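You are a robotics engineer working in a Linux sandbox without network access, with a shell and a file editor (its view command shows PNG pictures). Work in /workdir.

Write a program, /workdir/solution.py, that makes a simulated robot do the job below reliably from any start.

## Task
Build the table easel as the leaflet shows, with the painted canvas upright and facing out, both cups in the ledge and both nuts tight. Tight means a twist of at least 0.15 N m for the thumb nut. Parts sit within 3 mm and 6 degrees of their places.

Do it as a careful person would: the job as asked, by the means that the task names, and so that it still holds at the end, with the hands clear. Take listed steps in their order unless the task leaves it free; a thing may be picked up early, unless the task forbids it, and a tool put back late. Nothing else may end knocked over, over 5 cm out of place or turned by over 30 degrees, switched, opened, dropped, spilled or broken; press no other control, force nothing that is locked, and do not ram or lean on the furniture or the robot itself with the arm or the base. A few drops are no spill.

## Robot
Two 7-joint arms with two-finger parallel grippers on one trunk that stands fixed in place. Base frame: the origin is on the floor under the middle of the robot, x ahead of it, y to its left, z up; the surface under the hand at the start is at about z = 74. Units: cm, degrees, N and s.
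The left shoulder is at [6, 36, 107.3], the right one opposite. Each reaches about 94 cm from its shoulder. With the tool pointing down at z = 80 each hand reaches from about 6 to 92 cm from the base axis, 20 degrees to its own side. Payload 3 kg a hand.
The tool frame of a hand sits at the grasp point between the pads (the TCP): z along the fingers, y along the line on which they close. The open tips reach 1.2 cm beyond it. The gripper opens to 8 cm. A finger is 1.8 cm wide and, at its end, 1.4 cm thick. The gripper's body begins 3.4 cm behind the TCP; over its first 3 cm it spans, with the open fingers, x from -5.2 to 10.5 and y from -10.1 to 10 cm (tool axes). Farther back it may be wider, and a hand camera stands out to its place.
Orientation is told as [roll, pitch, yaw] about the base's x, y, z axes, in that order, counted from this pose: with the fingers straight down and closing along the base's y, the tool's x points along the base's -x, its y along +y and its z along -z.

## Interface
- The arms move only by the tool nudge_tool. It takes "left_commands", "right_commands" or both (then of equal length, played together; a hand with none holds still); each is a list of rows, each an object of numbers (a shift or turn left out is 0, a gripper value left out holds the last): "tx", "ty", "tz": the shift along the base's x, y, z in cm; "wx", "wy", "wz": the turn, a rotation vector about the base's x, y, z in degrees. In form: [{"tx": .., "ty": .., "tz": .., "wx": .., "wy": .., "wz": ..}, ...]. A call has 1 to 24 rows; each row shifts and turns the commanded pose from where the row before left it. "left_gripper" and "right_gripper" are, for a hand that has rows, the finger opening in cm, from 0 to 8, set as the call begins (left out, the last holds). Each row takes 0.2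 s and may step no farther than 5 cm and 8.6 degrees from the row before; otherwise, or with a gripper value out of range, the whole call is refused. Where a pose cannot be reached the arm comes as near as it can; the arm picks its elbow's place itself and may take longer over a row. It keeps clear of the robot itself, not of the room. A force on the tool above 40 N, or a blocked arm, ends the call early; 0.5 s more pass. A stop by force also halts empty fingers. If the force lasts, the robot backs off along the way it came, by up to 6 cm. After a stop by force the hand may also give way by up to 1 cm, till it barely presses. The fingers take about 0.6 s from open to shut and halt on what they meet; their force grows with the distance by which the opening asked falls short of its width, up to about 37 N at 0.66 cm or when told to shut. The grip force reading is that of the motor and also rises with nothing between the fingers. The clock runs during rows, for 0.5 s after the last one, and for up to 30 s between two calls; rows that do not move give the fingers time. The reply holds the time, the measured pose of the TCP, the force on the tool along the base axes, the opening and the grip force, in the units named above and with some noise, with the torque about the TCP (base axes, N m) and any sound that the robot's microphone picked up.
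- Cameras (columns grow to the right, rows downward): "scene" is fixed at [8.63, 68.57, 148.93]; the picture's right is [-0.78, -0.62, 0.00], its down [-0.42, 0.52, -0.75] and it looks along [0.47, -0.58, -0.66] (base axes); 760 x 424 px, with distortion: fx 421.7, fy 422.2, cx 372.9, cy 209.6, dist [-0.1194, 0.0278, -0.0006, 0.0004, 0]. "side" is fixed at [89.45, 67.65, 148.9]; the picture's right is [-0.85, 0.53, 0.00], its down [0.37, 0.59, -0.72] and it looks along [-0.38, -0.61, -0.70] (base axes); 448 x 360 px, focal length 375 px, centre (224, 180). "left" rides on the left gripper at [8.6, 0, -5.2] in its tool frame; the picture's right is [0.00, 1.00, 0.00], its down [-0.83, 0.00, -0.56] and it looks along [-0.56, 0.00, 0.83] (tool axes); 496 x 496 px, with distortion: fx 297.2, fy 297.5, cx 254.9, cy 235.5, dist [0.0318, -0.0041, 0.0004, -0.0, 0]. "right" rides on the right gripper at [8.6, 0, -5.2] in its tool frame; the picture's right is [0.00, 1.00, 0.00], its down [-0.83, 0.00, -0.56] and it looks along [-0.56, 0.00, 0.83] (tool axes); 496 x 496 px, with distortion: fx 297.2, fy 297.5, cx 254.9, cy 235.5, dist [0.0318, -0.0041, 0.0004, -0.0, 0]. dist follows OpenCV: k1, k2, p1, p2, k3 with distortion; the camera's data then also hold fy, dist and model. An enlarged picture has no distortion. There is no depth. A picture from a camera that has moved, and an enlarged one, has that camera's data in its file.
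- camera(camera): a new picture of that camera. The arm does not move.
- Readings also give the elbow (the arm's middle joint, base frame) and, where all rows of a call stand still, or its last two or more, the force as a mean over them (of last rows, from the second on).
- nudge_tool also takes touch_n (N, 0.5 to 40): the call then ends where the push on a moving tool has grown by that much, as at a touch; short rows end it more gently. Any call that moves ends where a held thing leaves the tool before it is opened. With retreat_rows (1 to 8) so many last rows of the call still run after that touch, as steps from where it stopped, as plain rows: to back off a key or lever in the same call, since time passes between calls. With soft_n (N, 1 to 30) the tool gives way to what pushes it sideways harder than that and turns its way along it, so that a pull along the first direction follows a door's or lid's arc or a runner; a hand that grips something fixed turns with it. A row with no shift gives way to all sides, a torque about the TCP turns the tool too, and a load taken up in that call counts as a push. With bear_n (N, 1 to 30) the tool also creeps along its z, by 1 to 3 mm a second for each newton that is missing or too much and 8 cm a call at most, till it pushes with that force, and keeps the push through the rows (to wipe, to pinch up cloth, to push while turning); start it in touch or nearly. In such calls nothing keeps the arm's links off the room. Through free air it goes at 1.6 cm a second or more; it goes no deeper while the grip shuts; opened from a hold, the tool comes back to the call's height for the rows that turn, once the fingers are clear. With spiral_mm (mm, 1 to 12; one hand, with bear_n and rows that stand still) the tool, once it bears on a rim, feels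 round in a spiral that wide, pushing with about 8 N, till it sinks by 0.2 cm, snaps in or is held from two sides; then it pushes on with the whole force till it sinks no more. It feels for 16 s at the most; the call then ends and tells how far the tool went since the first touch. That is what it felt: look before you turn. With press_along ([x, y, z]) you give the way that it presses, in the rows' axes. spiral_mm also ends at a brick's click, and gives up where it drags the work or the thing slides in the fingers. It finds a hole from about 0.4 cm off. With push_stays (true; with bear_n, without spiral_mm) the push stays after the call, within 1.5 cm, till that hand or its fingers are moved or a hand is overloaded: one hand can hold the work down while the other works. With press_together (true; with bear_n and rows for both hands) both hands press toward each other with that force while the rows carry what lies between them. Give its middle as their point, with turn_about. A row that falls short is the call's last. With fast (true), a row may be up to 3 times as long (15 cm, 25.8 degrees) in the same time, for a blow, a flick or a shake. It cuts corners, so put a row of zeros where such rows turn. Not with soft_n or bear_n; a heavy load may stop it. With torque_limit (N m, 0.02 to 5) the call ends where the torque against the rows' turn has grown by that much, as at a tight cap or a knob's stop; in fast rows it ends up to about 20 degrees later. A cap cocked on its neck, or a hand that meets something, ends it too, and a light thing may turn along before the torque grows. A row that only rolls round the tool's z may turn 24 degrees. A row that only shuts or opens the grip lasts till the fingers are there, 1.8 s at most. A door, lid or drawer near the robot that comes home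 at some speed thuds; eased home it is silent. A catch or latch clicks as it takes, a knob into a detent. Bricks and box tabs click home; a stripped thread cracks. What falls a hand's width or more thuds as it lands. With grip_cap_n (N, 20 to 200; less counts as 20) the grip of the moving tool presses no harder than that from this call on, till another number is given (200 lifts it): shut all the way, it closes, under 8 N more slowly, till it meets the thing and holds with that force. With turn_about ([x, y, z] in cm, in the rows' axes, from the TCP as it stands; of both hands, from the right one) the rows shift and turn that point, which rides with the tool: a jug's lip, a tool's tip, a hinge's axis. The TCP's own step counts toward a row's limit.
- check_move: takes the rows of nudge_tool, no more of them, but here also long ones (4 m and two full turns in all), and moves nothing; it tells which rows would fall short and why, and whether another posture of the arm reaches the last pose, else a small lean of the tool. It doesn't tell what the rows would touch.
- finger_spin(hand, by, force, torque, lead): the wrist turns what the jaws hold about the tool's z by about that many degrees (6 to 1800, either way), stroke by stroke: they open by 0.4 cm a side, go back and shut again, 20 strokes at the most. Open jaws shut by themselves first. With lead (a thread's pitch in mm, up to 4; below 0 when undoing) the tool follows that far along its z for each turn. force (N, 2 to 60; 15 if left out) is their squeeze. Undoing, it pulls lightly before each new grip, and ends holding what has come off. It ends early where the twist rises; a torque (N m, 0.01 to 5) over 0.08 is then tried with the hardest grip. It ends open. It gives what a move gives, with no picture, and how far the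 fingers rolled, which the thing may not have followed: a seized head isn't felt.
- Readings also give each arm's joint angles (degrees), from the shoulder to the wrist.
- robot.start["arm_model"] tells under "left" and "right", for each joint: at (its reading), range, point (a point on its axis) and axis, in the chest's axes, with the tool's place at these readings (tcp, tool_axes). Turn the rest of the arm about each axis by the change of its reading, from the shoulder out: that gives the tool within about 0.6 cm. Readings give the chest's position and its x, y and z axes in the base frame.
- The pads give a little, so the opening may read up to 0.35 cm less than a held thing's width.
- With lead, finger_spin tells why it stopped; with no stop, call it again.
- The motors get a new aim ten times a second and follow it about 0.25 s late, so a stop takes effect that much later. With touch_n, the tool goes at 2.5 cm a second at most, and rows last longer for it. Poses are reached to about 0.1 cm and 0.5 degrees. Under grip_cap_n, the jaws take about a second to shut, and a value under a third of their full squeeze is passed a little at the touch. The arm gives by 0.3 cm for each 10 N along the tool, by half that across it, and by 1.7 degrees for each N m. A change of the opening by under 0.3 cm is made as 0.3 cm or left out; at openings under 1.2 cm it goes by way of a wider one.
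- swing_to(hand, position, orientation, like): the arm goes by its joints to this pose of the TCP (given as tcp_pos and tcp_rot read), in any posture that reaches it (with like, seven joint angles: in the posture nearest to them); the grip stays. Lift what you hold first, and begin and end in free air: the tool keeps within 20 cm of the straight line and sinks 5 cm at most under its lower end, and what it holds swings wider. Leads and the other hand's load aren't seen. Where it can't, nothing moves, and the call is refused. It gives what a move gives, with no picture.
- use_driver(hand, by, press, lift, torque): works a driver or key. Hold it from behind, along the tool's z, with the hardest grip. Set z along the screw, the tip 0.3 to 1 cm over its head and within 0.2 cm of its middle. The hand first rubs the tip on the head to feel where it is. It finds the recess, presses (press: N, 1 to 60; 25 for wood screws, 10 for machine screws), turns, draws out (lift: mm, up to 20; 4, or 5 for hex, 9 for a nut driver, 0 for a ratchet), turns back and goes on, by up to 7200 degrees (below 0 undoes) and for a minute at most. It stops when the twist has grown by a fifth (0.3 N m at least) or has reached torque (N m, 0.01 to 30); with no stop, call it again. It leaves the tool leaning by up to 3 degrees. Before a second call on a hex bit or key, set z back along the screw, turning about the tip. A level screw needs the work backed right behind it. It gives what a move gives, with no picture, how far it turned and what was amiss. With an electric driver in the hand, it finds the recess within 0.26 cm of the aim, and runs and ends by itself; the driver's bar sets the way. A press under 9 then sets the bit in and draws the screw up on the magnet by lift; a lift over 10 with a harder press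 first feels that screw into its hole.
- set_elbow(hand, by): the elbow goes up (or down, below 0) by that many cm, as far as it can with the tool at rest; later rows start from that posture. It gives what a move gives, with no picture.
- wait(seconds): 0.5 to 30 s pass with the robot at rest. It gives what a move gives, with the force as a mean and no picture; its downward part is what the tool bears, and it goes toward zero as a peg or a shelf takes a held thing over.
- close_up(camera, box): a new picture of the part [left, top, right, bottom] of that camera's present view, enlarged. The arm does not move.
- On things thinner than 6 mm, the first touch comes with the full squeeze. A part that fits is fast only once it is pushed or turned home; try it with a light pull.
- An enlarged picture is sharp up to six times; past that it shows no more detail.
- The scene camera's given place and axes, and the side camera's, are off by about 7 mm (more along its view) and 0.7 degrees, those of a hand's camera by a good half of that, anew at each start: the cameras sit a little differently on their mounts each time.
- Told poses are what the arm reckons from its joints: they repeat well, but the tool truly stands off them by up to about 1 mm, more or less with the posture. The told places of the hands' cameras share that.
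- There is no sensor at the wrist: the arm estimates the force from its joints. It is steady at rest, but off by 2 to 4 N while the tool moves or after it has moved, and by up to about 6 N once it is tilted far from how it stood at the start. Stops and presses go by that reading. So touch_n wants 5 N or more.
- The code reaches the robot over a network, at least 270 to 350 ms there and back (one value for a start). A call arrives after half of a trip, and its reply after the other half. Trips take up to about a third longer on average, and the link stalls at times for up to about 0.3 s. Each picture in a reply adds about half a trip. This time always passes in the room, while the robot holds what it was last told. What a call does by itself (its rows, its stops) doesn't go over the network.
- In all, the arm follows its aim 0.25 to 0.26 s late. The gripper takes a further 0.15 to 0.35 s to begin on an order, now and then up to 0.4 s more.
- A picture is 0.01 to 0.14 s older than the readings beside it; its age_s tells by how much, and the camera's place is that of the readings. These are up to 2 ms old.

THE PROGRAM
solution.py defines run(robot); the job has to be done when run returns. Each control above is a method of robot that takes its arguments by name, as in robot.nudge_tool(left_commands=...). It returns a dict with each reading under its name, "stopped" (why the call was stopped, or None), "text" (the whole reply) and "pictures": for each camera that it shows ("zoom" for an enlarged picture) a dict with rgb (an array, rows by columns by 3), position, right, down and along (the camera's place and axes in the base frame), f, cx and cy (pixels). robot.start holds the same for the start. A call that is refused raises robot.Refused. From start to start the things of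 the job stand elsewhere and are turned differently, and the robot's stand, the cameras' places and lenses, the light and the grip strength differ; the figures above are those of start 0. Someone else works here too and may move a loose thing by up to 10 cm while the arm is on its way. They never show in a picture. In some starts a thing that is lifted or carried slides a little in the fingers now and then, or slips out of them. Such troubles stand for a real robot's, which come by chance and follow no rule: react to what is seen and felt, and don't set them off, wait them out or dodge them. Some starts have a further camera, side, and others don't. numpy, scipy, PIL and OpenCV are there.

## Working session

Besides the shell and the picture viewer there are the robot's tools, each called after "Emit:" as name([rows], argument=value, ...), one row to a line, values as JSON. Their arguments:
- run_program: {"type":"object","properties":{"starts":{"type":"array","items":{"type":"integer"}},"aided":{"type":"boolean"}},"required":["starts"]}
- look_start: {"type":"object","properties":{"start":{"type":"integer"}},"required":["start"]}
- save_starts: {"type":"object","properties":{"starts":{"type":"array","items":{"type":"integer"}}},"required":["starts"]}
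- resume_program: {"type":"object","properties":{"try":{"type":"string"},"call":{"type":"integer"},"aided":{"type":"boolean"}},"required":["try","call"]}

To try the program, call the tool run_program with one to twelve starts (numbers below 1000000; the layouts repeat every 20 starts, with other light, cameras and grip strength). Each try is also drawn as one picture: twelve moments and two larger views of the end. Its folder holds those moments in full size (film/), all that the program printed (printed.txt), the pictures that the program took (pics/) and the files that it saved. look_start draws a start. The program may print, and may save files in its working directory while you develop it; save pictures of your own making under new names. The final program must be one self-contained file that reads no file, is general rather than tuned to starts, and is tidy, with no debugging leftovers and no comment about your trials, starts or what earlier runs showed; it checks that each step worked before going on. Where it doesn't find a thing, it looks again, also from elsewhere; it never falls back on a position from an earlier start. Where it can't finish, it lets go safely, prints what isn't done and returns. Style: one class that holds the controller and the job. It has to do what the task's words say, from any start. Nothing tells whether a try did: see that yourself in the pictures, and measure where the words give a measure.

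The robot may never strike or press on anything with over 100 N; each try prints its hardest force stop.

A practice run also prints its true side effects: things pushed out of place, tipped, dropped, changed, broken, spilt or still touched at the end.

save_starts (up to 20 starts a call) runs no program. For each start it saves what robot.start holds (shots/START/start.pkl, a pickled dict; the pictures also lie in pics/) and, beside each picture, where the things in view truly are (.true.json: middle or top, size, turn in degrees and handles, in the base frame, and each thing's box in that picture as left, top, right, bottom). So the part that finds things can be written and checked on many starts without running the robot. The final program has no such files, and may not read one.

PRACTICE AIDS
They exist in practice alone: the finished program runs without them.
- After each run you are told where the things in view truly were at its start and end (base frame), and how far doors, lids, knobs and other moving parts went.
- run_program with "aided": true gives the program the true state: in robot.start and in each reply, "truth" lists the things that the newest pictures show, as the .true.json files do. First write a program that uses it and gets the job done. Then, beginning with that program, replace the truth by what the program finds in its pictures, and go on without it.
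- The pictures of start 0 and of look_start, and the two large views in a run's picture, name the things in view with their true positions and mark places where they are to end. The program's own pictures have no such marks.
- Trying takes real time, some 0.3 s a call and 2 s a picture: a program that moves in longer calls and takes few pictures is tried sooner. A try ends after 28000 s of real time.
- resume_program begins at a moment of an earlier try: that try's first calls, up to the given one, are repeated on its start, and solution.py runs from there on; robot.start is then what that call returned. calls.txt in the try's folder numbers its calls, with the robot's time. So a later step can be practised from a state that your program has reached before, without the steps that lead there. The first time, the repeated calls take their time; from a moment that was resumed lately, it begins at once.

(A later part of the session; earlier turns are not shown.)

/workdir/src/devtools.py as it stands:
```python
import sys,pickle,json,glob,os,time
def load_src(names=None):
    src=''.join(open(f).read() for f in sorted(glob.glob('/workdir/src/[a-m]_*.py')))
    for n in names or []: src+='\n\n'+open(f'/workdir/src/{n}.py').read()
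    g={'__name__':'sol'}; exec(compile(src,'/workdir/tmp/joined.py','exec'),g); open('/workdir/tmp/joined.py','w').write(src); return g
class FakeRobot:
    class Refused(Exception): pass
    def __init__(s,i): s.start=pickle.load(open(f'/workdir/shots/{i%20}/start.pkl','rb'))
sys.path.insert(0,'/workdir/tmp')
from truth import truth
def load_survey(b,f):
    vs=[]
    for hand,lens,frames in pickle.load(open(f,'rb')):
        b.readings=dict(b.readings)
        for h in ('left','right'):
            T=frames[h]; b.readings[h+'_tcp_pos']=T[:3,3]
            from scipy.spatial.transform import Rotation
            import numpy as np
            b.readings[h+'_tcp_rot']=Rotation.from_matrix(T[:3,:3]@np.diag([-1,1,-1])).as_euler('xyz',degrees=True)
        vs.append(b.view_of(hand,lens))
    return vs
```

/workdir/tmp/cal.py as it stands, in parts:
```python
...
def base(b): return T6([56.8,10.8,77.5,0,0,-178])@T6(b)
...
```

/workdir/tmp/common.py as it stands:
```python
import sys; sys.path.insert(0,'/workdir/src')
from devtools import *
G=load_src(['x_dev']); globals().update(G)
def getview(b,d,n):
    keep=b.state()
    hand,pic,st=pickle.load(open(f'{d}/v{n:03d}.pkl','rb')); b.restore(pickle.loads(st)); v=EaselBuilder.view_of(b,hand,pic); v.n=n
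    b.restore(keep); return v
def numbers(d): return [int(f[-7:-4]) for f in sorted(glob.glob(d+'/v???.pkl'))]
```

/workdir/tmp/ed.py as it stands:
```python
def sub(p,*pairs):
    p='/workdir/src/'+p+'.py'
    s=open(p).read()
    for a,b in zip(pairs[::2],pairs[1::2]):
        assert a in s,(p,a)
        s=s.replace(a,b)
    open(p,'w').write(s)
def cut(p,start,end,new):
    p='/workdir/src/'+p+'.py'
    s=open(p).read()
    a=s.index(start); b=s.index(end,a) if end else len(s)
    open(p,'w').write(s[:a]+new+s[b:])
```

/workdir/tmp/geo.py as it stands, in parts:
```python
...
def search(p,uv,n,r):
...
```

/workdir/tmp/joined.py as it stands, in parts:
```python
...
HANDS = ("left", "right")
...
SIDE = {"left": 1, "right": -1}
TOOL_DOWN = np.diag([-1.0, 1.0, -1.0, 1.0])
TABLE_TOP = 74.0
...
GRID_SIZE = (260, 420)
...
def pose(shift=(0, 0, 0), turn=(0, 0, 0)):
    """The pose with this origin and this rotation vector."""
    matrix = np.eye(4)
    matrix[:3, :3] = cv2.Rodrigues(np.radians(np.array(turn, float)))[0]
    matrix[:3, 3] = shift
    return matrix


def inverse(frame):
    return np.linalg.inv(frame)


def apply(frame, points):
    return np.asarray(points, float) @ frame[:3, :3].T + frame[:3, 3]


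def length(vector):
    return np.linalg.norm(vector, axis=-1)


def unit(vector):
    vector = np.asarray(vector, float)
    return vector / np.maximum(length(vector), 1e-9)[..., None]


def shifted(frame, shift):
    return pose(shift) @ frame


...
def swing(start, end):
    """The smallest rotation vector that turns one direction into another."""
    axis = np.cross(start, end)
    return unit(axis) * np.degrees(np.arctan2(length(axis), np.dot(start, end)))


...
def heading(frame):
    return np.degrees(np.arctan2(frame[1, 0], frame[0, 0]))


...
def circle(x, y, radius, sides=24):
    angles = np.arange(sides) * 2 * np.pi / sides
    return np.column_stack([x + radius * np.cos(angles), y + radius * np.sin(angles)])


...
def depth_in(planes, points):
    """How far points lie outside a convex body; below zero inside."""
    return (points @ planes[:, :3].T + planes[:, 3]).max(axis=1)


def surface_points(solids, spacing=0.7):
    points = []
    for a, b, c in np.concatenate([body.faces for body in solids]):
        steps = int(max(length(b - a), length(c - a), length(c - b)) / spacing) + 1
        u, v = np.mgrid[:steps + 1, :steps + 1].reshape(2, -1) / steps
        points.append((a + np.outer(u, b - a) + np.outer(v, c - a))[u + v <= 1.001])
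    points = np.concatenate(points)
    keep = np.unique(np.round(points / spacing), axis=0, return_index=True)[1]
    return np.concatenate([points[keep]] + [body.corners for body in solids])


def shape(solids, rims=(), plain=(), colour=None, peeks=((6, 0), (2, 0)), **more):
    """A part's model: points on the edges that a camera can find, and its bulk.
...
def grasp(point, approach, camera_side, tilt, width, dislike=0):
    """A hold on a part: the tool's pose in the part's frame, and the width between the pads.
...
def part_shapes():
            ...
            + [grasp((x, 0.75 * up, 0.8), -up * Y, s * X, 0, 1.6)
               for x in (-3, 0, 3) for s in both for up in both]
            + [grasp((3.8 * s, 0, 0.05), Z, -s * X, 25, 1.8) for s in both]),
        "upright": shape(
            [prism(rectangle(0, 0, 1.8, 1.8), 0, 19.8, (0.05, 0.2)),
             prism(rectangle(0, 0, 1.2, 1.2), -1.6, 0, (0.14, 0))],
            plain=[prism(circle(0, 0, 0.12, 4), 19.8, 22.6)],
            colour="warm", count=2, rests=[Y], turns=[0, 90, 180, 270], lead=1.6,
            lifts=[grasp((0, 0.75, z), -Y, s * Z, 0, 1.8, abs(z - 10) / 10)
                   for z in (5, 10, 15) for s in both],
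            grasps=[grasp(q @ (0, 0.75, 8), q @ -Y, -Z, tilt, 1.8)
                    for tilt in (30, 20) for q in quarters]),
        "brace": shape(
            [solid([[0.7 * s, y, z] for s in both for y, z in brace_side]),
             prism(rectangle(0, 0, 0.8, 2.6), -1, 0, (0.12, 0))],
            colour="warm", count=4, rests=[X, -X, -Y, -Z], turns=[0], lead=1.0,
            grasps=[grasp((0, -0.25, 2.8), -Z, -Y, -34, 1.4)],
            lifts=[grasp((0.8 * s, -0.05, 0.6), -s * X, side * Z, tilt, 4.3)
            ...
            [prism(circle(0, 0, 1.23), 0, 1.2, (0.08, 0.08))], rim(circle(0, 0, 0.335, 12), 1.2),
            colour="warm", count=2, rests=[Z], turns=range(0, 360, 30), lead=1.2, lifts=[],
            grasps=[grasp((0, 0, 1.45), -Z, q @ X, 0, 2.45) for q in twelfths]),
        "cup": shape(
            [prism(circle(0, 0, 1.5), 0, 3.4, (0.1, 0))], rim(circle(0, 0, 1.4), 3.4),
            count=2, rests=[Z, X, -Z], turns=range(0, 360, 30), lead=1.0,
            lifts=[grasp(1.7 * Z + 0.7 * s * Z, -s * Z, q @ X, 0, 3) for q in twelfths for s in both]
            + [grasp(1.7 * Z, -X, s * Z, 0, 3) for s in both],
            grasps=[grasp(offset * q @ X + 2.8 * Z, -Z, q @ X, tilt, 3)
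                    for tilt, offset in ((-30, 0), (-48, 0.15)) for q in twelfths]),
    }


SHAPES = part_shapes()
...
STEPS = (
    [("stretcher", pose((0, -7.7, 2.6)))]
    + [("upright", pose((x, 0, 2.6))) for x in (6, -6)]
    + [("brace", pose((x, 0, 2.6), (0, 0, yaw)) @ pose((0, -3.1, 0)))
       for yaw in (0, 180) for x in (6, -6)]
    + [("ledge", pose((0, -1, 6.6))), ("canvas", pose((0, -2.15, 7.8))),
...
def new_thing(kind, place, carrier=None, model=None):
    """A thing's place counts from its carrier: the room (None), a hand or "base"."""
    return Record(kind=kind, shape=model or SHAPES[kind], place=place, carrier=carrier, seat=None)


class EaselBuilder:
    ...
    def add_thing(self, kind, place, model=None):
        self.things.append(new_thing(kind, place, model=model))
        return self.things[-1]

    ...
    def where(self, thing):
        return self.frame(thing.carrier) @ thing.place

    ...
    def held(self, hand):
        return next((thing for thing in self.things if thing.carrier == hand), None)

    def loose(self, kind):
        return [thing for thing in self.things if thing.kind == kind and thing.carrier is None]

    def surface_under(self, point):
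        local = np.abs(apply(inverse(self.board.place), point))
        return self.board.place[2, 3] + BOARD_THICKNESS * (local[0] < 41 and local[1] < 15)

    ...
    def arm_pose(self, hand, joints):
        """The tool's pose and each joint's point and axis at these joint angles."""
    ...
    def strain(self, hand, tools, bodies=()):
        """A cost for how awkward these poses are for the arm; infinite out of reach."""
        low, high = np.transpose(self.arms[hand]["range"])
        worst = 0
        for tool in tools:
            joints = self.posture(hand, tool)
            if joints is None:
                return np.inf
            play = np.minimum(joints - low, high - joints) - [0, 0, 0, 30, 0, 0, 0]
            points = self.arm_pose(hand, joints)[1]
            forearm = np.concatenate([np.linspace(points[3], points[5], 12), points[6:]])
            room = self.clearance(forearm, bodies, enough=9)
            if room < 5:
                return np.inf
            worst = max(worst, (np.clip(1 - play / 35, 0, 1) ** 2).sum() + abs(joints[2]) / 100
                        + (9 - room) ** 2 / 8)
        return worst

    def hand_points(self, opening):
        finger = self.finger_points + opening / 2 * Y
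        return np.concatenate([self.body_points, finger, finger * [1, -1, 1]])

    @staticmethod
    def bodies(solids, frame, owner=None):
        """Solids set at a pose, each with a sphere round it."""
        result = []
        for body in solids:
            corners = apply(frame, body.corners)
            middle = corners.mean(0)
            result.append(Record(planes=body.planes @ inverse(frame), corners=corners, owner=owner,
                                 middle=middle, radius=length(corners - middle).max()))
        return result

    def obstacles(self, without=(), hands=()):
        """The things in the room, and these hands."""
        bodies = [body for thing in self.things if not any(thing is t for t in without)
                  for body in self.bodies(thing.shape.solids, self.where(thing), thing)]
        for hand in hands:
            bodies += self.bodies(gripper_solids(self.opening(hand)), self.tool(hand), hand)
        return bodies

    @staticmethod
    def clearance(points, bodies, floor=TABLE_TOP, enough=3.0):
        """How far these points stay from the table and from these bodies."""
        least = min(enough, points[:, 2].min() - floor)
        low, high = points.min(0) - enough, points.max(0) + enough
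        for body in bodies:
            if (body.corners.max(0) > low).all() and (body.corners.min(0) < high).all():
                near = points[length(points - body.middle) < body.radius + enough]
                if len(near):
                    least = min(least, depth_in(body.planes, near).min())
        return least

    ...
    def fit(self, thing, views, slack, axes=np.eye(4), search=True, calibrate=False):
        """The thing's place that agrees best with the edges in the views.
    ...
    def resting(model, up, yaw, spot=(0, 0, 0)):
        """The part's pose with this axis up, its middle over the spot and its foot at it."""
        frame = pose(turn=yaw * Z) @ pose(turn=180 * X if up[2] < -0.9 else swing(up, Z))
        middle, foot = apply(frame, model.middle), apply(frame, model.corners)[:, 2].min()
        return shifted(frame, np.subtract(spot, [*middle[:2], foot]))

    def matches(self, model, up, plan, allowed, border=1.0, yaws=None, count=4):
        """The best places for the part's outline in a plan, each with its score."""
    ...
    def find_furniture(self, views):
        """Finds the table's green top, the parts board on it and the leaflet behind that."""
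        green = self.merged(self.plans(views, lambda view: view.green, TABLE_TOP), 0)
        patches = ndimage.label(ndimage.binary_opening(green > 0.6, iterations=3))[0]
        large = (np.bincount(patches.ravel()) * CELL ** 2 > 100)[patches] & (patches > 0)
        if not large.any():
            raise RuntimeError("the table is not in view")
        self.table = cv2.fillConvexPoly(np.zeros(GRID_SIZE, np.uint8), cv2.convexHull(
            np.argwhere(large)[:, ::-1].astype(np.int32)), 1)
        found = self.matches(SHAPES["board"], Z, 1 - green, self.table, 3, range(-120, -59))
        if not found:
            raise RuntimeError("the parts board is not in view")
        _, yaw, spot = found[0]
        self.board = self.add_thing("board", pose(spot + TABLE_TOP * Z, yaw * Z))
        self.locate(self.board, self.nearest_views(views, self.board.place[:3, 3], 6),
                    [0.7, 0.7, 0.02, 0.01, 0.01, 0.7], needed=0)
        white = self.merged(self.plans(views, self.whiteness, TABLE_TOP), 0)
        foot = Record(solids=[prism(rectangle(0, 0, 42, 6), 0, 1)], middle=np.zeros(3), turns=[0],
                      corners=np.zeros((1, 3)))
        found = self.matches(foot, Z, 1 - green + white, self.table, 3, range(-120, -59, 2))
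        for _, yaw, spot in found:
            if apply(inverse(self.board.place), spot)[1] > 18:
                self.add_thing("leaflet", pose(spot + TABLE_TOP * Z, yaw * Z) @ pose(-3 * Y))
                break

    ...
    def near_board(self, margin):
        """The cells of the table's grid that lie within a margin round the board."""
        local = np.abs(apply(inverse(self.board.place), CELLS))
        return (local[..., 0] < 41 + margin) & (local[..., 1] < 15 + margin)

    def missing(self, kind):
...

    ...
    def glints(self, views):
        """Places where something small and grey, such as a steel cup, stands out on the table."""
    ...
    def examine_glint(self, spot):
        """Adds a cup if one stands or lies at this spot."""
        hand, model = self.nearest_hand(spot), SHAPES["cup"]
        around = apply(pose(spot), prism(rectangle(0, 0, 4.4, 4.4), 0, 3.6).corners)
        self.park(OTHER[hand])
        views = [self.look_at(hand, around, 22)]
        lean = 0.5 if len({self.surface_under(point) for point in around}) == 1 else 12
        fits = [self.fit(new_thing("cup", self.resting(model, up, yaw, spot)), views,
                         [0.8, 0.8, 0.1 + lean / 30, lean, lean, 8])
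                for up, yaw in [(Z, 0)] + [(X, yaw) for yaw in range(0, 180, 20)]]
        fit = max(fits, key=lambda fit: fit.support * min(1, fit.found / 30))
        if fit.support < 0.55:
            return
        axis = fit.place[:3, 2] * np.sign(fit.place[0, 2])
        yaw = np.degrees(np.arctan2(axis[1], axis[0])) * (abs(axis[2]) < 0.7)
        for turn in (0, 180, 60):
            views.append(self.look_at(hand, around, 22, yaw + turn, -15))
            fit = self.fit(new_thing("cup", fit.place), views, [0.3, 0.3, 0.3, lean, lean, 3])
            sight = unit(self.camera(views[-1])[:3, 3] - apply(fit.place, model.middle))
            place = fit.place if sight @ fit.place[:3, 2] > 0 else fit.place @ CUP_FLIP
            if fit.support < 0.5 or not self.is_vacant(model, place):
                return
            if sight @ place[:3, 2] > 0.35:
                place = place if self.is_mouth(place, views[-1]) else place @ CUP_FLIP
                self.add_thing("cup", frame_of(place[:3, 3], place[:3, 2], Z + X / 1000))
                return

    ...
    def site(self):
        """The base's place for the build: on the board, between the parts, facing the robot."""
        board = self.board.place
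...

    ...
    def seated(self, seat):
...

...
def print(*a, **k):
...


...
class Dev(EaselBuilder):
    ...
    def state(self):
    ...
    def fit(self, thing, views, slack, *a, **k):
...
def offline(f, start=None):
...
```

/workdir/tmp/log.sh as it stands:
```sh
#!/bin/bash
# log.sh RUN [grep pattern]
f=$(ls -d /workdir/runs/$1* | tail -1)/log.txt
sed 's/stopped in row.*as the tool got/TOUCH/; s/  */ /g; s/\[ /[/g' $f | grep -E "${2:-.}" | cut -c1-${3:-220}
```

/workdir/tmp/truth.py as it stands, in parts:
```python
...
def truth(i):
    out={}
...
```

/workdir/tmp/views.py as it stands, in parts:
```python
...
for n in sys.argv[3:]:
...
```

View /workdir/tmp/a.png

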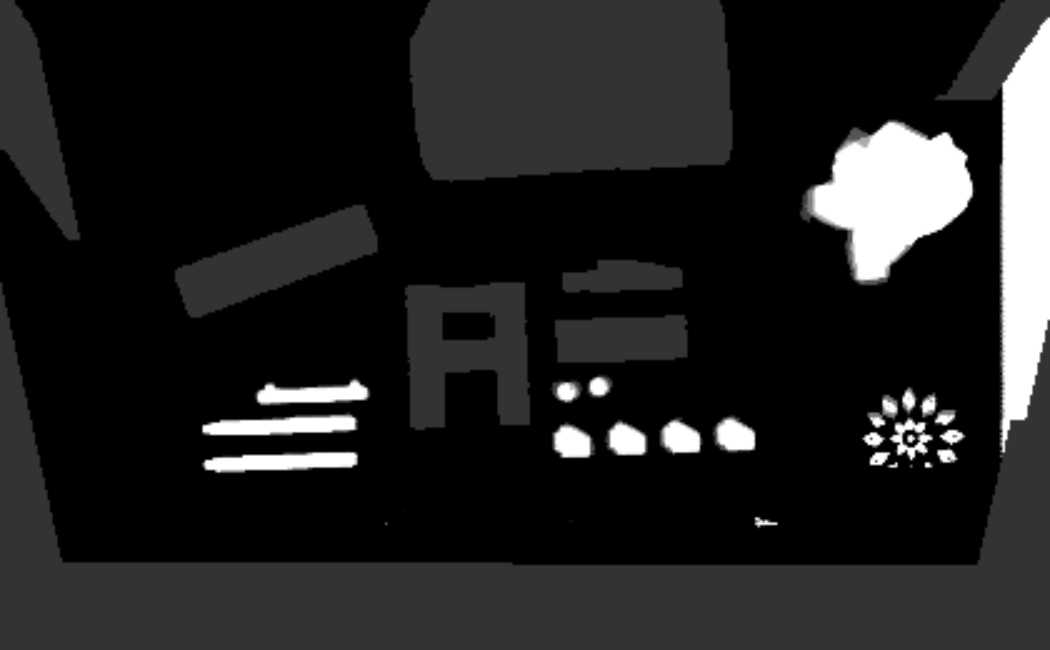

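```bash
cd /workdir && cat > tmp/e.py <<'E'
from ed import *
sub('d_find','''                    [0.7, 0.7, 0.02, 0.01, 0.01, 0.7], needed=0)
''','''                    [0.7, 0.7, 0.02, 0.01, 0.01, 0.7], needed=0)
        self.table = self.hull_of(large | self.near_board(5))
''','''        self.table = cv2.fillConvexPoly(np.zeros(GRID_SIZE, np.uint8), cv2.convexHull(
            np.argwhere(large)[:, ::-1].astype(np.int32)), 1)
        found = self.matches(SHAPES["board"], Z, 1 - green, self.table, 3, range(-120, -59))
''','''        found = self.matches(SHAPES["board"], Z, 1 - green, self.hull_of(large), 3, range(-120, -59))
''','''    @staticmethod
    def whiteness(view):''','''    @staticmethod
    def hull_of(cells):
        outline = cv2.convexHull(np.argwhere(cells)[:, ::-1].astype(np.int32))
        return cv2.fillConvexPoly(np.zeros(GRID_SIZE, np.uint8), outline, 1)

    @staticmethod
    def whiteness(view):''')
sub('a_model','''def surface_points(''','''def distance_to(planes, points):
    """How far points lie from a convex body, also where an edge or a corner is nearest."""
    nearest = points
    for _ in range(3):
        depths = nearest @ planes[:, :3].T + planes[:, 3]
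        nearest = nearest - planes[depths.argmax(1), :3] * depths.max(1).clip(0)[:, None]
    return length(nearest - points)


def surface_points(''',
'''            lifts=[grasp((0, 0.75, z), -Y, s * Z, 0, 1.8, abs(z - 10) / 10)
                   for z in (5, 10, 15) for s in both],''',
'''            lifts=[grasp((0, 0.75, z), -Y, s * Z, tilt, 1.8, abs(z - 10) / 10 + abs(tilt) / 60)
                   for z in (5, 10, 15) for s in both for tilt in (0, 28, -20)],''')
sub('b_motion','''            points = self.arm_pose(hand, joints)[1]
            forearm = np.concatenate([np.linspace(points[3], points[5], 12), points[6:]])
            room = self.clearance(forearm, bodies, enough=9)
            if room < 5:''','''            _, points, axes = self.arm_pose(hand, joints)
            forearm = np.concatenate([np.linspace(points[3], points[5], 12), points[6:],
                                      points[5] + np.outer([-3, 3], axes[5])])
            room = self.clearance(forearm, bodies, enough=9, measure=distance_to)
            if room < 5.5:''',
'''    def clearance(points, bodies, floor=TABLE_TOP, enough=3.0):''','''    def clearance(points, bodies, floor=TABLE_TOP, enough=3.0, measure=depth_in):''',
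'least = min(least, depth_in(body.planes, near).min())','least = min(least, measure(body.planes, near).min())')
sub('a_model','''            grasps=[grasp(offset * q @ X + 2.8 * Z, -Z, q @ X, tilt, 3)
                    for tilt, offset in ((-30, 0), (-48, 0.15)) for q in twelfths]),''','''            grasps=[grasp(offset * q @ X + 2.8 * Z, -Z, q @ X, tilt, 3, dislike)
                    for tilt, offset, dislike in ((-30, 0, 0), (-48, 0.15, 1.5)) for q in twelfths]),''')
E
python3 tmp/e.py
cat > tmp/sim.py <<'E'
# planner-level simulation: sim.py [seed] layouts...
from common import *
import re
STATES={}
for f in sorted(glob.glob('/workdir/runs/*/state_-1.pkl')):
    STATES[int(re.search(r'_start(\d+)',f).group(1))%20]=f
class Sim(EaselBuilder):
    restore=Dev.restore
    notes=None
    def note(s,*a): s.notes.append(' '.join(map(str,a)))
    def set_tool(s,hand,T):
        s.readings[hand+'_tcp_pos']=T[:3,3].copy()
        s.readings[hand+'_tcp_rot']=Rotation.from_matrix(T[:3,:3]@np.diag([-1,1,-1])).as_euler('xyz',degrees=True)
    def follow(s,hand,path,step=0,grip=None,rest=0,**o):
        if grip is not None: s.readings[hand+'_opening']=min(8,grip) if grip else s.width
        if len(path): s.set_tool(hand,path[-1])
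        s.calls+=1
    def act(s,control,**a):
        if control=='swing_to': s.set_tool(a['hand'],pose(a['position'],a['orientation'])@TOOL_DOWN)
        if control=='finger_spin':
            th=s.held(a['hand'])
            return 'torque'
    def can_follow(s,hand,path): return True
    def snap(s,*a,**k): return None
    def locate(s,*a,**k): pass
    def check_hold(s,hand): pass
    def find_seat(s,kind,seat,*a): return seat
    def inspect(s,thing): thing.place=thing.seat
    def take(s,hand,thing,hold):
        s.width=hold.width; t=s.where(thing)@hold.frame
        s.note(hand[0].upper()+('h' if thing.carrier else '')+':'+thing.kind[:3]) 
        super().take(hand,thing,hold)
    def set_down(s,hand,place):
        s.note('down'); super().set_down(hand,place)
    def way_cost(s): pass
def load(L):
    o=offline(STATES[L]); b=Sim(o.robot); b.restore(o.state()); b.notes=[]; b.calls=0
    b.bias={h:np.eye(4) for h in HANDS}
    T=truth(L)
    for name,kind,up in (('dipper cup','cup',Z),('upright','upright',Y)):
        for t in T:
            if t['name']==name and b.missing(kind) and all(length(apply(u.place,u.shape.middle)[:2]-t['centre'][:2])>2 for u in b.loose(kind)):
                c=np.array([*t['centre'][:2],0.]); c[2]=b.surface_under(c)
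                b.add_thing(kind,b.resting(SHAPES[kind],up,183 if kind=='upright' else 0,c))
    return b
def disturb(b,rng,thing,anyrest):
    for _ in range(50):
        c=apply(thing.place,thing.shape.middle); a=rng.uniform(0,6.28); r=rng.uniform(3,10)
        spot=c+r*np.array([np.cos(a),np.sin(a),0]); spot[2]=b.surface_under(spot)
        up=thing.shape.rests[rng.integers(len(thing.shape.rests))] if anyrest else max(thing.shape.rests,key=lambda ax:thing.place[2,:3]@ax)
        yaw=heading(pose(turn=swing(thing.place[:3,:3]@up,Z))@thing.place@inverse(b.resting(thing.shape,up,0)))
        pl=b.resting(thing.shape,up,rng.uniform(0,360) if anyrest else yaw+rng.uniform(-30,30),spot)
        pts=apply(pl,b.part_points[thing.kind])
        pl=shifted(pl,(max(b.surface_under(p) for p in apply(pl,thing.shape.corners))-spot[2])*Z)
        if b.clearance(pts,b.obstacles([thing,b.board]),0)>(0.3 if anyrest else 1) and (np.abs(apply(inverse(b.board.place),spot))[:2]<(42,19)).all():
            thing.place=pl; return
def simulate(L,seed=0,stop=None):
    b=load(L); rng=np.random.default_rng(seed*100+L); t0=time.process_time(); bad=0; worst=0
    for n,(name,f,a) in enumerate([('base',b.position_base,())]+[(k,b.do_step,(k,s)) for k,s in STEPS]):
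        if seed and name!='canvas' and b.loose(name):
            r=rng.random()
            if r<.5: disturb(b,rng,b.loose(name)[0],r<.25)
        if stop==n-1: return b
        t1=time.process_time()
        try: f(*a); b.note('|')
        except RuntimeError as e:
            b.note(f'\n   !!{n-1} {name}: {e}',[(apply(t.place,t.shape.middle).round(1),t.place[2,:3].round(1)) for t in b.loose(name)],'\n'); bad+=1
            for h in HANDS:
                if b.held(h): b.held(h).carrier=None; t=None
                b.set_tool(h,pose((58,58*SIDE[h],112),20*SIDE[h]*Z)@TOOL_DOWN)
            if name=='base': b.base.place=b.site()
            elif not b.seated(a[1]):
                t=b.loose(name)[0]; t.carrier='base'; t.place=t.seat=a[1]
        worst=max(worst,time.process_time()-t1)
    print(f'L{L} s{seed} bad={bad} {time.process_time()-t0:.0f}s max {worst:.0f}s',' '.join(b.notes) if bad or os.environ.get('V') else 'downs=%d'%b.notes.count('down'),flush=True)
if __name__=='__main__':
    for L in map(int,sys.argv[2:]): simulate(L,int(sys.argv[1]))
E
export OMP_NUM_THREADS=1 OPENBLAS_NUM_THREADS=1
(V=1 timeout 560 python3 tmp/sim.py 0 0 1 2 3 4 5 6 7 8 9 > tmp/s1.txt 2>&1 &  V=1 timeout 560 python3 tmp/sim.py 0 10 11 12 13 14 15 16 17 18 19 > tmp/s2.txt 2>&1; wait); cat tmp/s1.txt tmp/s2.txt
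```

```text
L0 s0 bad=0 52s max 9s L:nut down R:bas down | L:str Rh:str | R:upr | L:upr | L:bra Rh:bra | L:bra Rh:bra | L:bra Rh:bra | R:bra Lh:bra | L:led down R:led | R:can | R:rai | L:nut | R:nut | R:cup | R:cup down L:cup |
L1 s0 bad=0 43s max 7s L:cup down L:nut down R:nut down L:bas down | L:str Rh:str | L:upr | L:upr | L:bra Rh:bra | L:bra Rh:bra | L:bra Rh:bra | R:bra Lh:bra | L:led | R:can | R:rai | R:nut | L:nut | R:cup | L:cup |
L2 s0 bad=0 48s max 6s R:cup down R:nut down L:bas down | L:str Rh:str | L:upr | L:upr | L:bra Rh:bra | L:bra Rh:bra | R:bra Lh:bra | R:bra Lh:bra | L:led down L:led | R:can | R:rai | R:nut | L:nut | R:cup | L:cup |
L3 s0 bad=0 69s max 18s L:nut down R:bas down | L:str Rh:str | L:upr | L:upr | L:bra Rh:bra | L:bra Rh:bra | L:bra Rh:bra | R:bra down R:bra Lh:bra | L:led | R:can | L:rai | L:nut | L:nut | L:cup | R:cup down L:cup |
L4 s0 bad=0 51s max 20s R:cup down R:nut down R:bas down | L:str Rh:str | L:upr | L:upr | L:bra Rh:bra | L:bra Rh:bra | R:bra Lh:bra | L:bra down R:bra Lh:bra | L:led | R:can | R:rai | R:nut | R:nut | R:cup | L:cup |
L5 s0 bad=0 48s max 6s R:nut down R:bas down | L:str Rh:str | L:upr | R:upr Lh:upr | L:bra Rh:bra | L:bra Rh:bra | R:bra Lh:bra | R:bra Lh:bra | L:led down L:led | R:can | R:rai | R:nut | L:nut | R:cup | L:cup |
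L6 s0 bad=0 44s max 7s L:cup down L:nut down R:bas down | L:str Rh:str | L:upr | L:upr | L:bra Rh:bra | L:bra Rh:bra | L:bra Rh:bra | R:bra Lh:bra | L:led | R:can | L:rai | L:nut | L:nut | L:cup | L:cup |
L7 s0 bad=0 56s max 19s R:nut down R:bas down | L:str Rh:str | L:upr | L:upr | L:bra Rh:bra | L:bra Rh:bra | R:bra Lh:bra | R:bra Lh:bra | L:led | R:can | R:rai | R:nut | R:nut down L:nut | R:cup | L:cup |
L8 s0 bad=0 43s max 6s R:cup down L:nut down R:bas down | L:str Rh:str | L:upr | L:upr | L:bra Rh:bra | L:bra Rh:bra | R:bra Lh:bra | R:bra Lh:bra | L:led | R:can | R:rai | L:nut | R:nut | R:cup | L:cup |
L10 s0 bad=0 46s max 6s R:cup down L:nut down R:nut down R:bas down | L:str Rh:str | L:upr | L:upr | L:bra Rh:bra | L:bra Rh:bra | R:bra Lh:bra | R:bra Lh:bra | L:led down L:led | R:can | R:rai | L:nut | R:nut | R:cup | L:cup |
Traceback (most recent call last):
  File "/workdir/tmp/sim.py", line 65, in simulate
    try: f(*a); b.note('|')
         ~^^^^
  File "/workdir/tmp/joined.py", line 1640, in do_step
    thing = self.seated(seat) or self.mount_part(kind, seat)
                                 ~~~~~~~~~~~~~~~^^^^^^^^^^^^
  File "/workdir/tmp/joined.py", line 1537, in mount_part
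    hand, goal = self.fetch(kind, seat)
                 ~~~~~~~~~~^^^^^^^^^^^^
  File "/workdir/tmp/joined.py", line 1483, in fetch
    raise RuntimeError(f"no {kind} was found")
RuntimeError: no canvas was found

During handling of the above exception, another exception occurred:

Traceback (most recent call last):
  File "/workdir/tmp/sim.py", line 77, in <module>
    for L in map(int,sys.argv[2:]): simulate(L,int(sys.argv[1]))
                                    ~~~~~~~~^^^^^^^^^^^^^^^^^^^^
  File "/workdir/tmp/sim.py", line 73, in simulate
    t=b.loose(name)[0]; t.carrier='base'; t.place=t.seat=a[1]
      ~~~~~~~~~~~~~^^^
IndexError: list index out of range
```

```bash
cd /workdir && export OMP_NUM_THREADS=1 && cat > tmp/t1.py <<'E'
from common import *
d='/workdir/runs/032_start112'
b=offline(d+'/state_-1.pkl')
b.verbose=0
print(numbers(d))
b.things=[t for t in b.things if t.kind!='cup']
for ns in ((5,8,11,16,19,22),(109,112,114,120,122,125)):
    ns=[n for n in numbers(d) if n>=ns[0]][:6]
    views=[getview(b,d,n) for n in ns]
    print(ns,[ (s[:2].round(), round(b.clearance(np.array([s + 1.6 * Z]), b.obstacles([b.board]), 0),1)) for s in b.glints(views)])
E
python3 tmp/t1.py; python3 tmp/views.py 032_start112 6 $(ls runs/032_start112/v*.pkl | sed 's/.*v\([0-9]*\).pkl/\1/' | awk '$1>57 && $1<175' | head -36)
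```

```text
[5, 8, 11, 16, 19, 22, 27, 30, 33, 36, 39, 45, 48, 51, 54, 57, 61, 64, 69, 74, 77, 83, 88, 94, 98, 102, 105, 111, 114, 117, 122, 125, 128, 134, 139, 142, 148, 153, 156, 161, 166, 171, 174, 177, 180, 185, 188, 191, 194, 197, 200, 206, 210, 215, 221, 224, 227, 230]
[5, 8, 11, 16, 19, 22] [(array([ 50., -16.]), 3.0), (array([66.,  3.]), 3.0), (array([ 55., -36.]), np.float64(1.4)), (array([28., 55.]), 3.0), (array([95., 62.]), 3.0), (array([ 36., -33.]), np.float64(2.1)), (array([ 28., -37.]), 3.0), (array([ 52., -33.]), np.float64(2.1))]
[111, 114, 117, 122, 125, 128] [(array([ 50., -16.]), 3.0), (array([66.,  3.]), 3.0), (array([ 55., -36.]), np.float64(1.4)), (array([47., 63.]), 3.0), (array([ 35., -33.]), np.float64(2.1)), (array([ 54., -47.]), np.float64(0.7)), (array([31., 63.]), 3.0), (array([ 76., -31.]), np.float64(0.7))]
```

View /workdir/tmp/a.png

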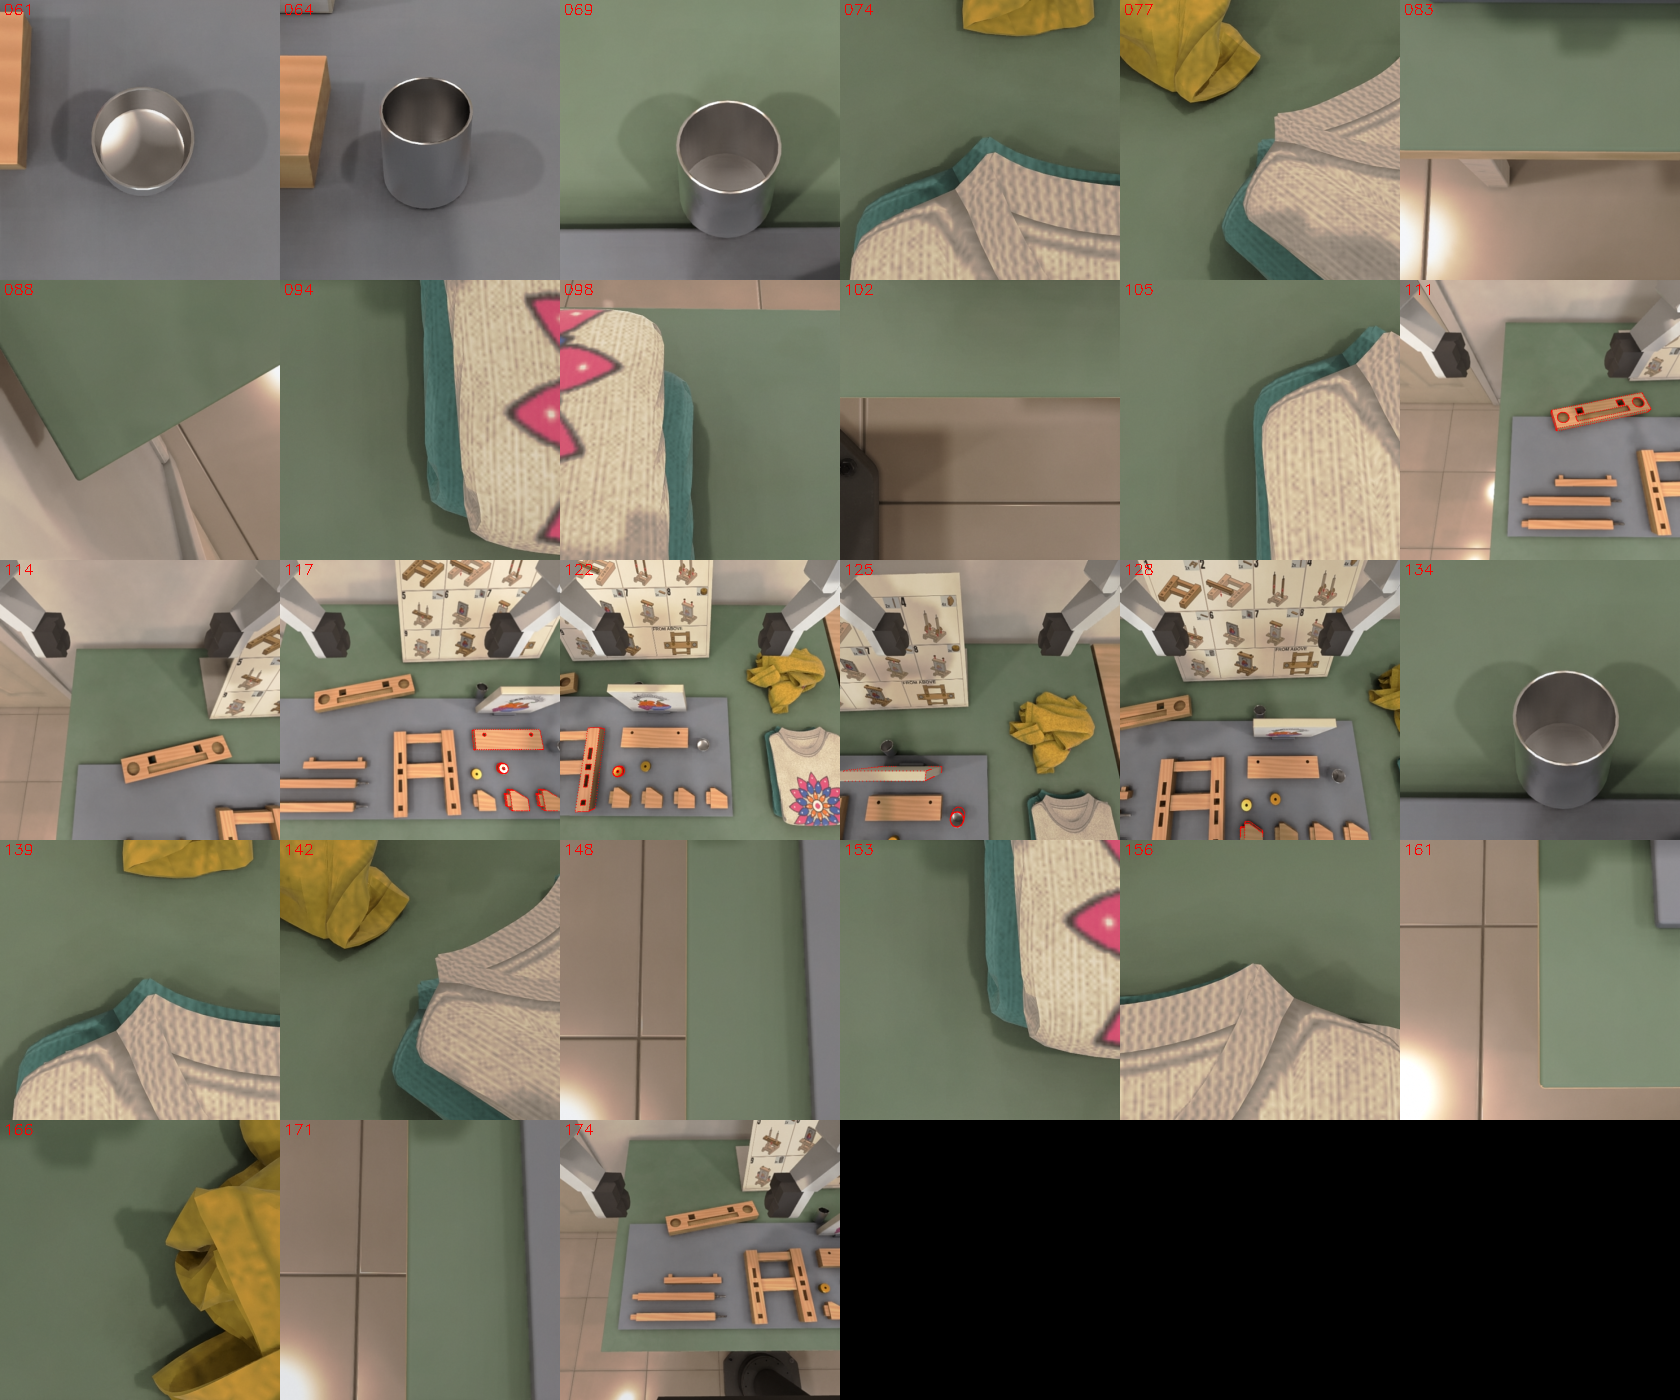

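```bash
cd /workdir && export OMP_NUM_THREADS=1 && cat > tmp/t1.py <<'E'
from common import *
d='/workdir/runs/032_start112'
b=offline(d+'/state_-1.pkl')
b.verbose=0
b.things=[t for t in b.things if t.kind!='cup']
model=SHAPES['cup']; ims=[]
for n in (69,134,197,206):
    views=[getview(b,d,n)]
    spot=np.array([66,2.6,74.0]); spot[2]=b.surface_under(spot)
    res=[]
    t=time.time()
    for lean in [(0,0)]+[tuple(p) for p in circle(0,0,22,6)]:
        pl=pose(spot*[1,1,0]+76.1*Z,(*lean,0))@pose(-1.7*Z)
        f=b.fit(new_thing('cup',pl),views,[0.8,0.8,0.3,8,8,1])
        res.append(f)
        print(n,np.round(lean),round(f.support,2),round(f.found),apply(f.place,model.middle),f.place[:3,2])
    print(time.time()-t)
    f=max(res,key=lambda f:f.support*min(1,f.found/30))
    im=np.ascontiguousarray(views[0].lens['rgb'][:,:,::-1])
    for u in f.marks[0].pixels: cv2.circle(im,tuple(np.rint(u).astype(int).tolist()),1,(0,0,255),-1)
    ims.append(cv2.resize(im[::-1,::-1],(420,420)))
cv2.imwrite('/workdir/tmp/a.png',np.hstack(ims))
E
python3 tmp/t1.py | grep -E "^(69|134|[0-9]\.)"
```

```text
69 [0 0] 0.48 62 [65.46  1.84 75.58] [0.17 0.08 0.98]
69 [22.  0.] 0.41 50 [65.56  2.08 75.01] [ 0.13 -0.05  0.99]
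69 [11. 19.] 0.57 74 [65.01  2.   76.18] [0.34 0.02 0.94]
69 [-11.  19.] 0.88 115 [65.02  1.96 76.36] [ 0.35 -0.    0.94]
69 [-22.   0.] 0.33 43 [66.17  1.64 75.43] [-0.35  0.24  0.91]
69 [-11. -19.] 0.36 46 [66.08  1.68 76.09] [-0.35  0.18  0.92]
69 [ 11. -19.] 0.46 60 [66.36  2.03 75.92] [-0.46 -0.03  0.89]
0.45283937454223633
134 [0 0] 0.47 48 [65.83  2.07 75.59] [-0.12 -0.04  0.99]
134 [22.  0.] 0.42 48 [65.65  2.05 75.15] [ 0.06 -0.    1.  ]
134 [11. 19.] 0.56 73 [65.01  2.02 76.2 ] [0.35 0.03 0.94]
134 [-11.  19.] 0.85 112 [65.02  1.98 76.37] [ 0.35 -0.    0.94]
134 [-22.   0.] 0.33 41 [66.06  1.7  75.45] [-0.29  0.21  0.93]
134 [-11. -19.] 0.41 54 [66.21  1.72 76.23] [-0.43  0.18  0.89]
134 [ 11. -19.] 0.51 68 [66.4   1.89 75.8 ] [-0.46  0.07  0.88]
0.3983423709869385
0.016164541244506836Traceback (most recent call last):
  File "/workdir/tmp/t1.py", line 20, in <module>
    for u in f.marks[0].pixels: cv2.circle(im,tuple(np.rint(u).astype(int).tolist()),1,(0,0,255),-1)
             ^^^^^^^
AttributeError: 'types.SimpleNamespace' object has no attribute 'marks'
```

View /workdir/tmp/a.png

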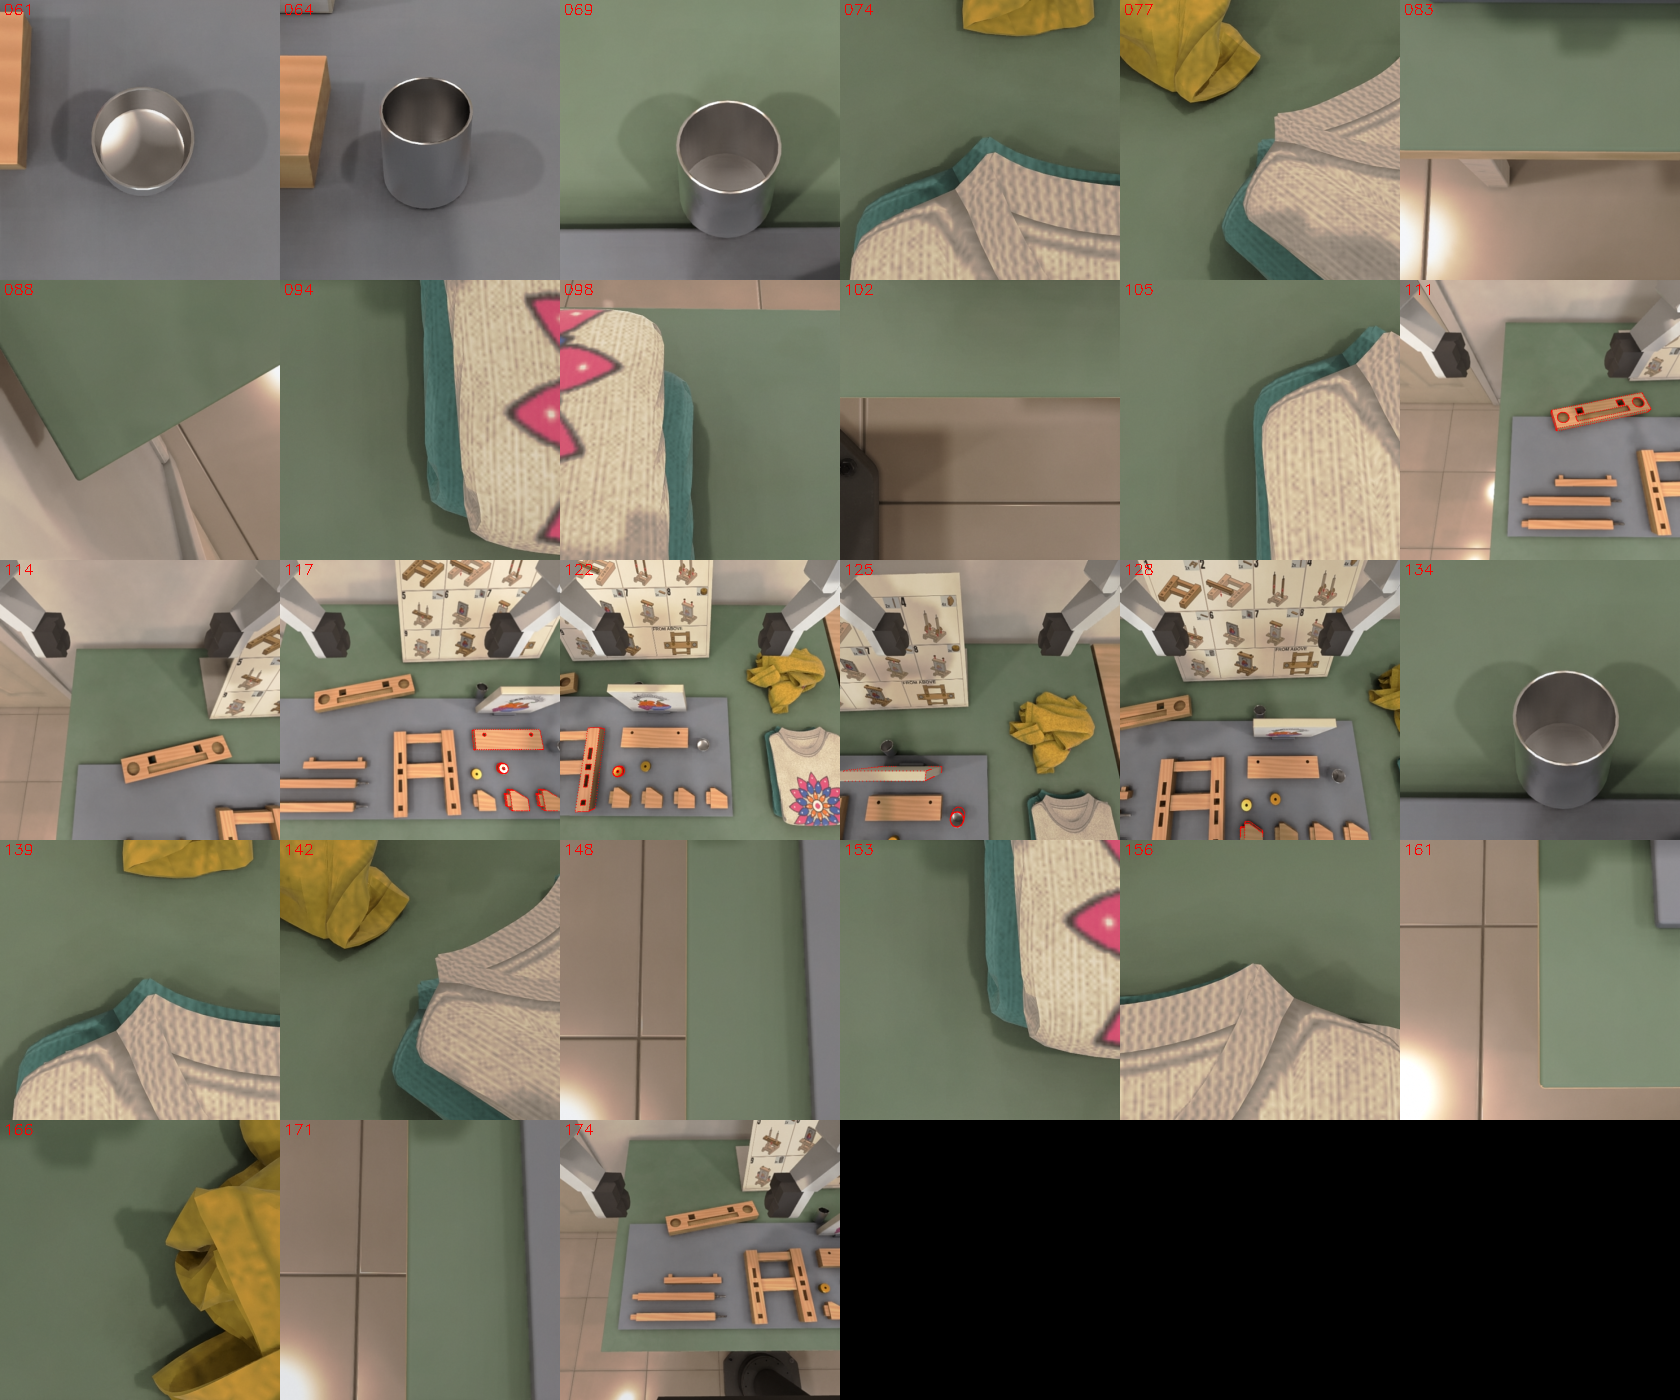

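```bash
cd /workdir && export OMP_NUM_THREADS=1 && cat > tmp/e.py <<'E'
from ed import *
cut('d_find','        lean = 0.5 if len({self.surface_under(point) for point in around}) == 1 else 12','        fit = max(fits, key','''        levels = list({self.surface_under(point) for point in around})
        guesses, lean = [(Z, 0)] + [(X, yaw) for yaw in range(0, 180, 20)], 0.5
        if len(levels) > 1:
            guesses, lean = guesses + [(unit(3 * Z + X), yaw) for yaw in range(0, 360, 30)], 10
        foot = (*spot[:2], np.mean(levels))
        fits = [self.fit(new_thing("cup", self.resting(model, up, yaw, foot)), views,
                         [0.8, 0.8, 0.1 + lean / 30, lean, lean, 8]) for up, yaw in guesses]
''')
E
python3 tmp/e.py; tmp/log.sh 031_start103 'Trouble|==|take cup|inspect cup|free_h' 260 | tail -32
```

```text
[76] == -1 cpu 37
[124] == 0 cpu 40
[170] == 1 cpu 49
[201] == 2 cpu 52
[231] == 3 cpu 55
[281] == 4 cpu 63
[333] == 5 cpu 68
[385] == 6 cpu 73
[451] == 7 cpu 87
[492] == 8 cpu 90
[523] == 9 cpu 93
[561] == 10 cpu 98
[627] == 11 cpu 105
[691] == 12 cpu 112
[694] take cup left at [35.2 1.1 77.7] z [-0.02 0.5 -0.87] x [0.05 -0.86 -0.5 ]
[737] inspect cup [0.22 -0.41 0.32] [0.3 -2.1 0.2] [0.46 -0.28 0.48] [1.7 -1.2 0.4] [0.24 -0.34 0.51] [0.8 -0.8 0.4] [0.21 -0.34 0.5 ] [0.8 -0.8 0.2]
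Trouble: the cup is not in its seat.
[737] free_hands
[802] take cup right at [49.7 -0.6 85.2] z [-0.36 0.65 -0.67] x [0.32 -0.59 -0.74]
[839] inspect cup [0.79 -0.13 0.5 ] [1. -2.9 -0.2] [-0.06 -0.1 0.09] [1.3 -0.6 -0.1]
[839] == 13 cpu 138
Trouble: no cup was found.
[839] free_hands
Trouble: no cup was found.
[902] free_hands
[935] take cup right at [40.6 -37.5 75.5] z [-0. -0.01 -1. ] x [-0.07 -1. 0.01]
[954] take cup left at [34. -13.2 76.5] z [0.05 0.67 -0.74] x [0.05 0.74 0.67]
[986] inspect cup [0.01 -0.02 0.01] [0.6 1.4 -0. ]
[986] == 14 cpu 167
[986] free_hands
```

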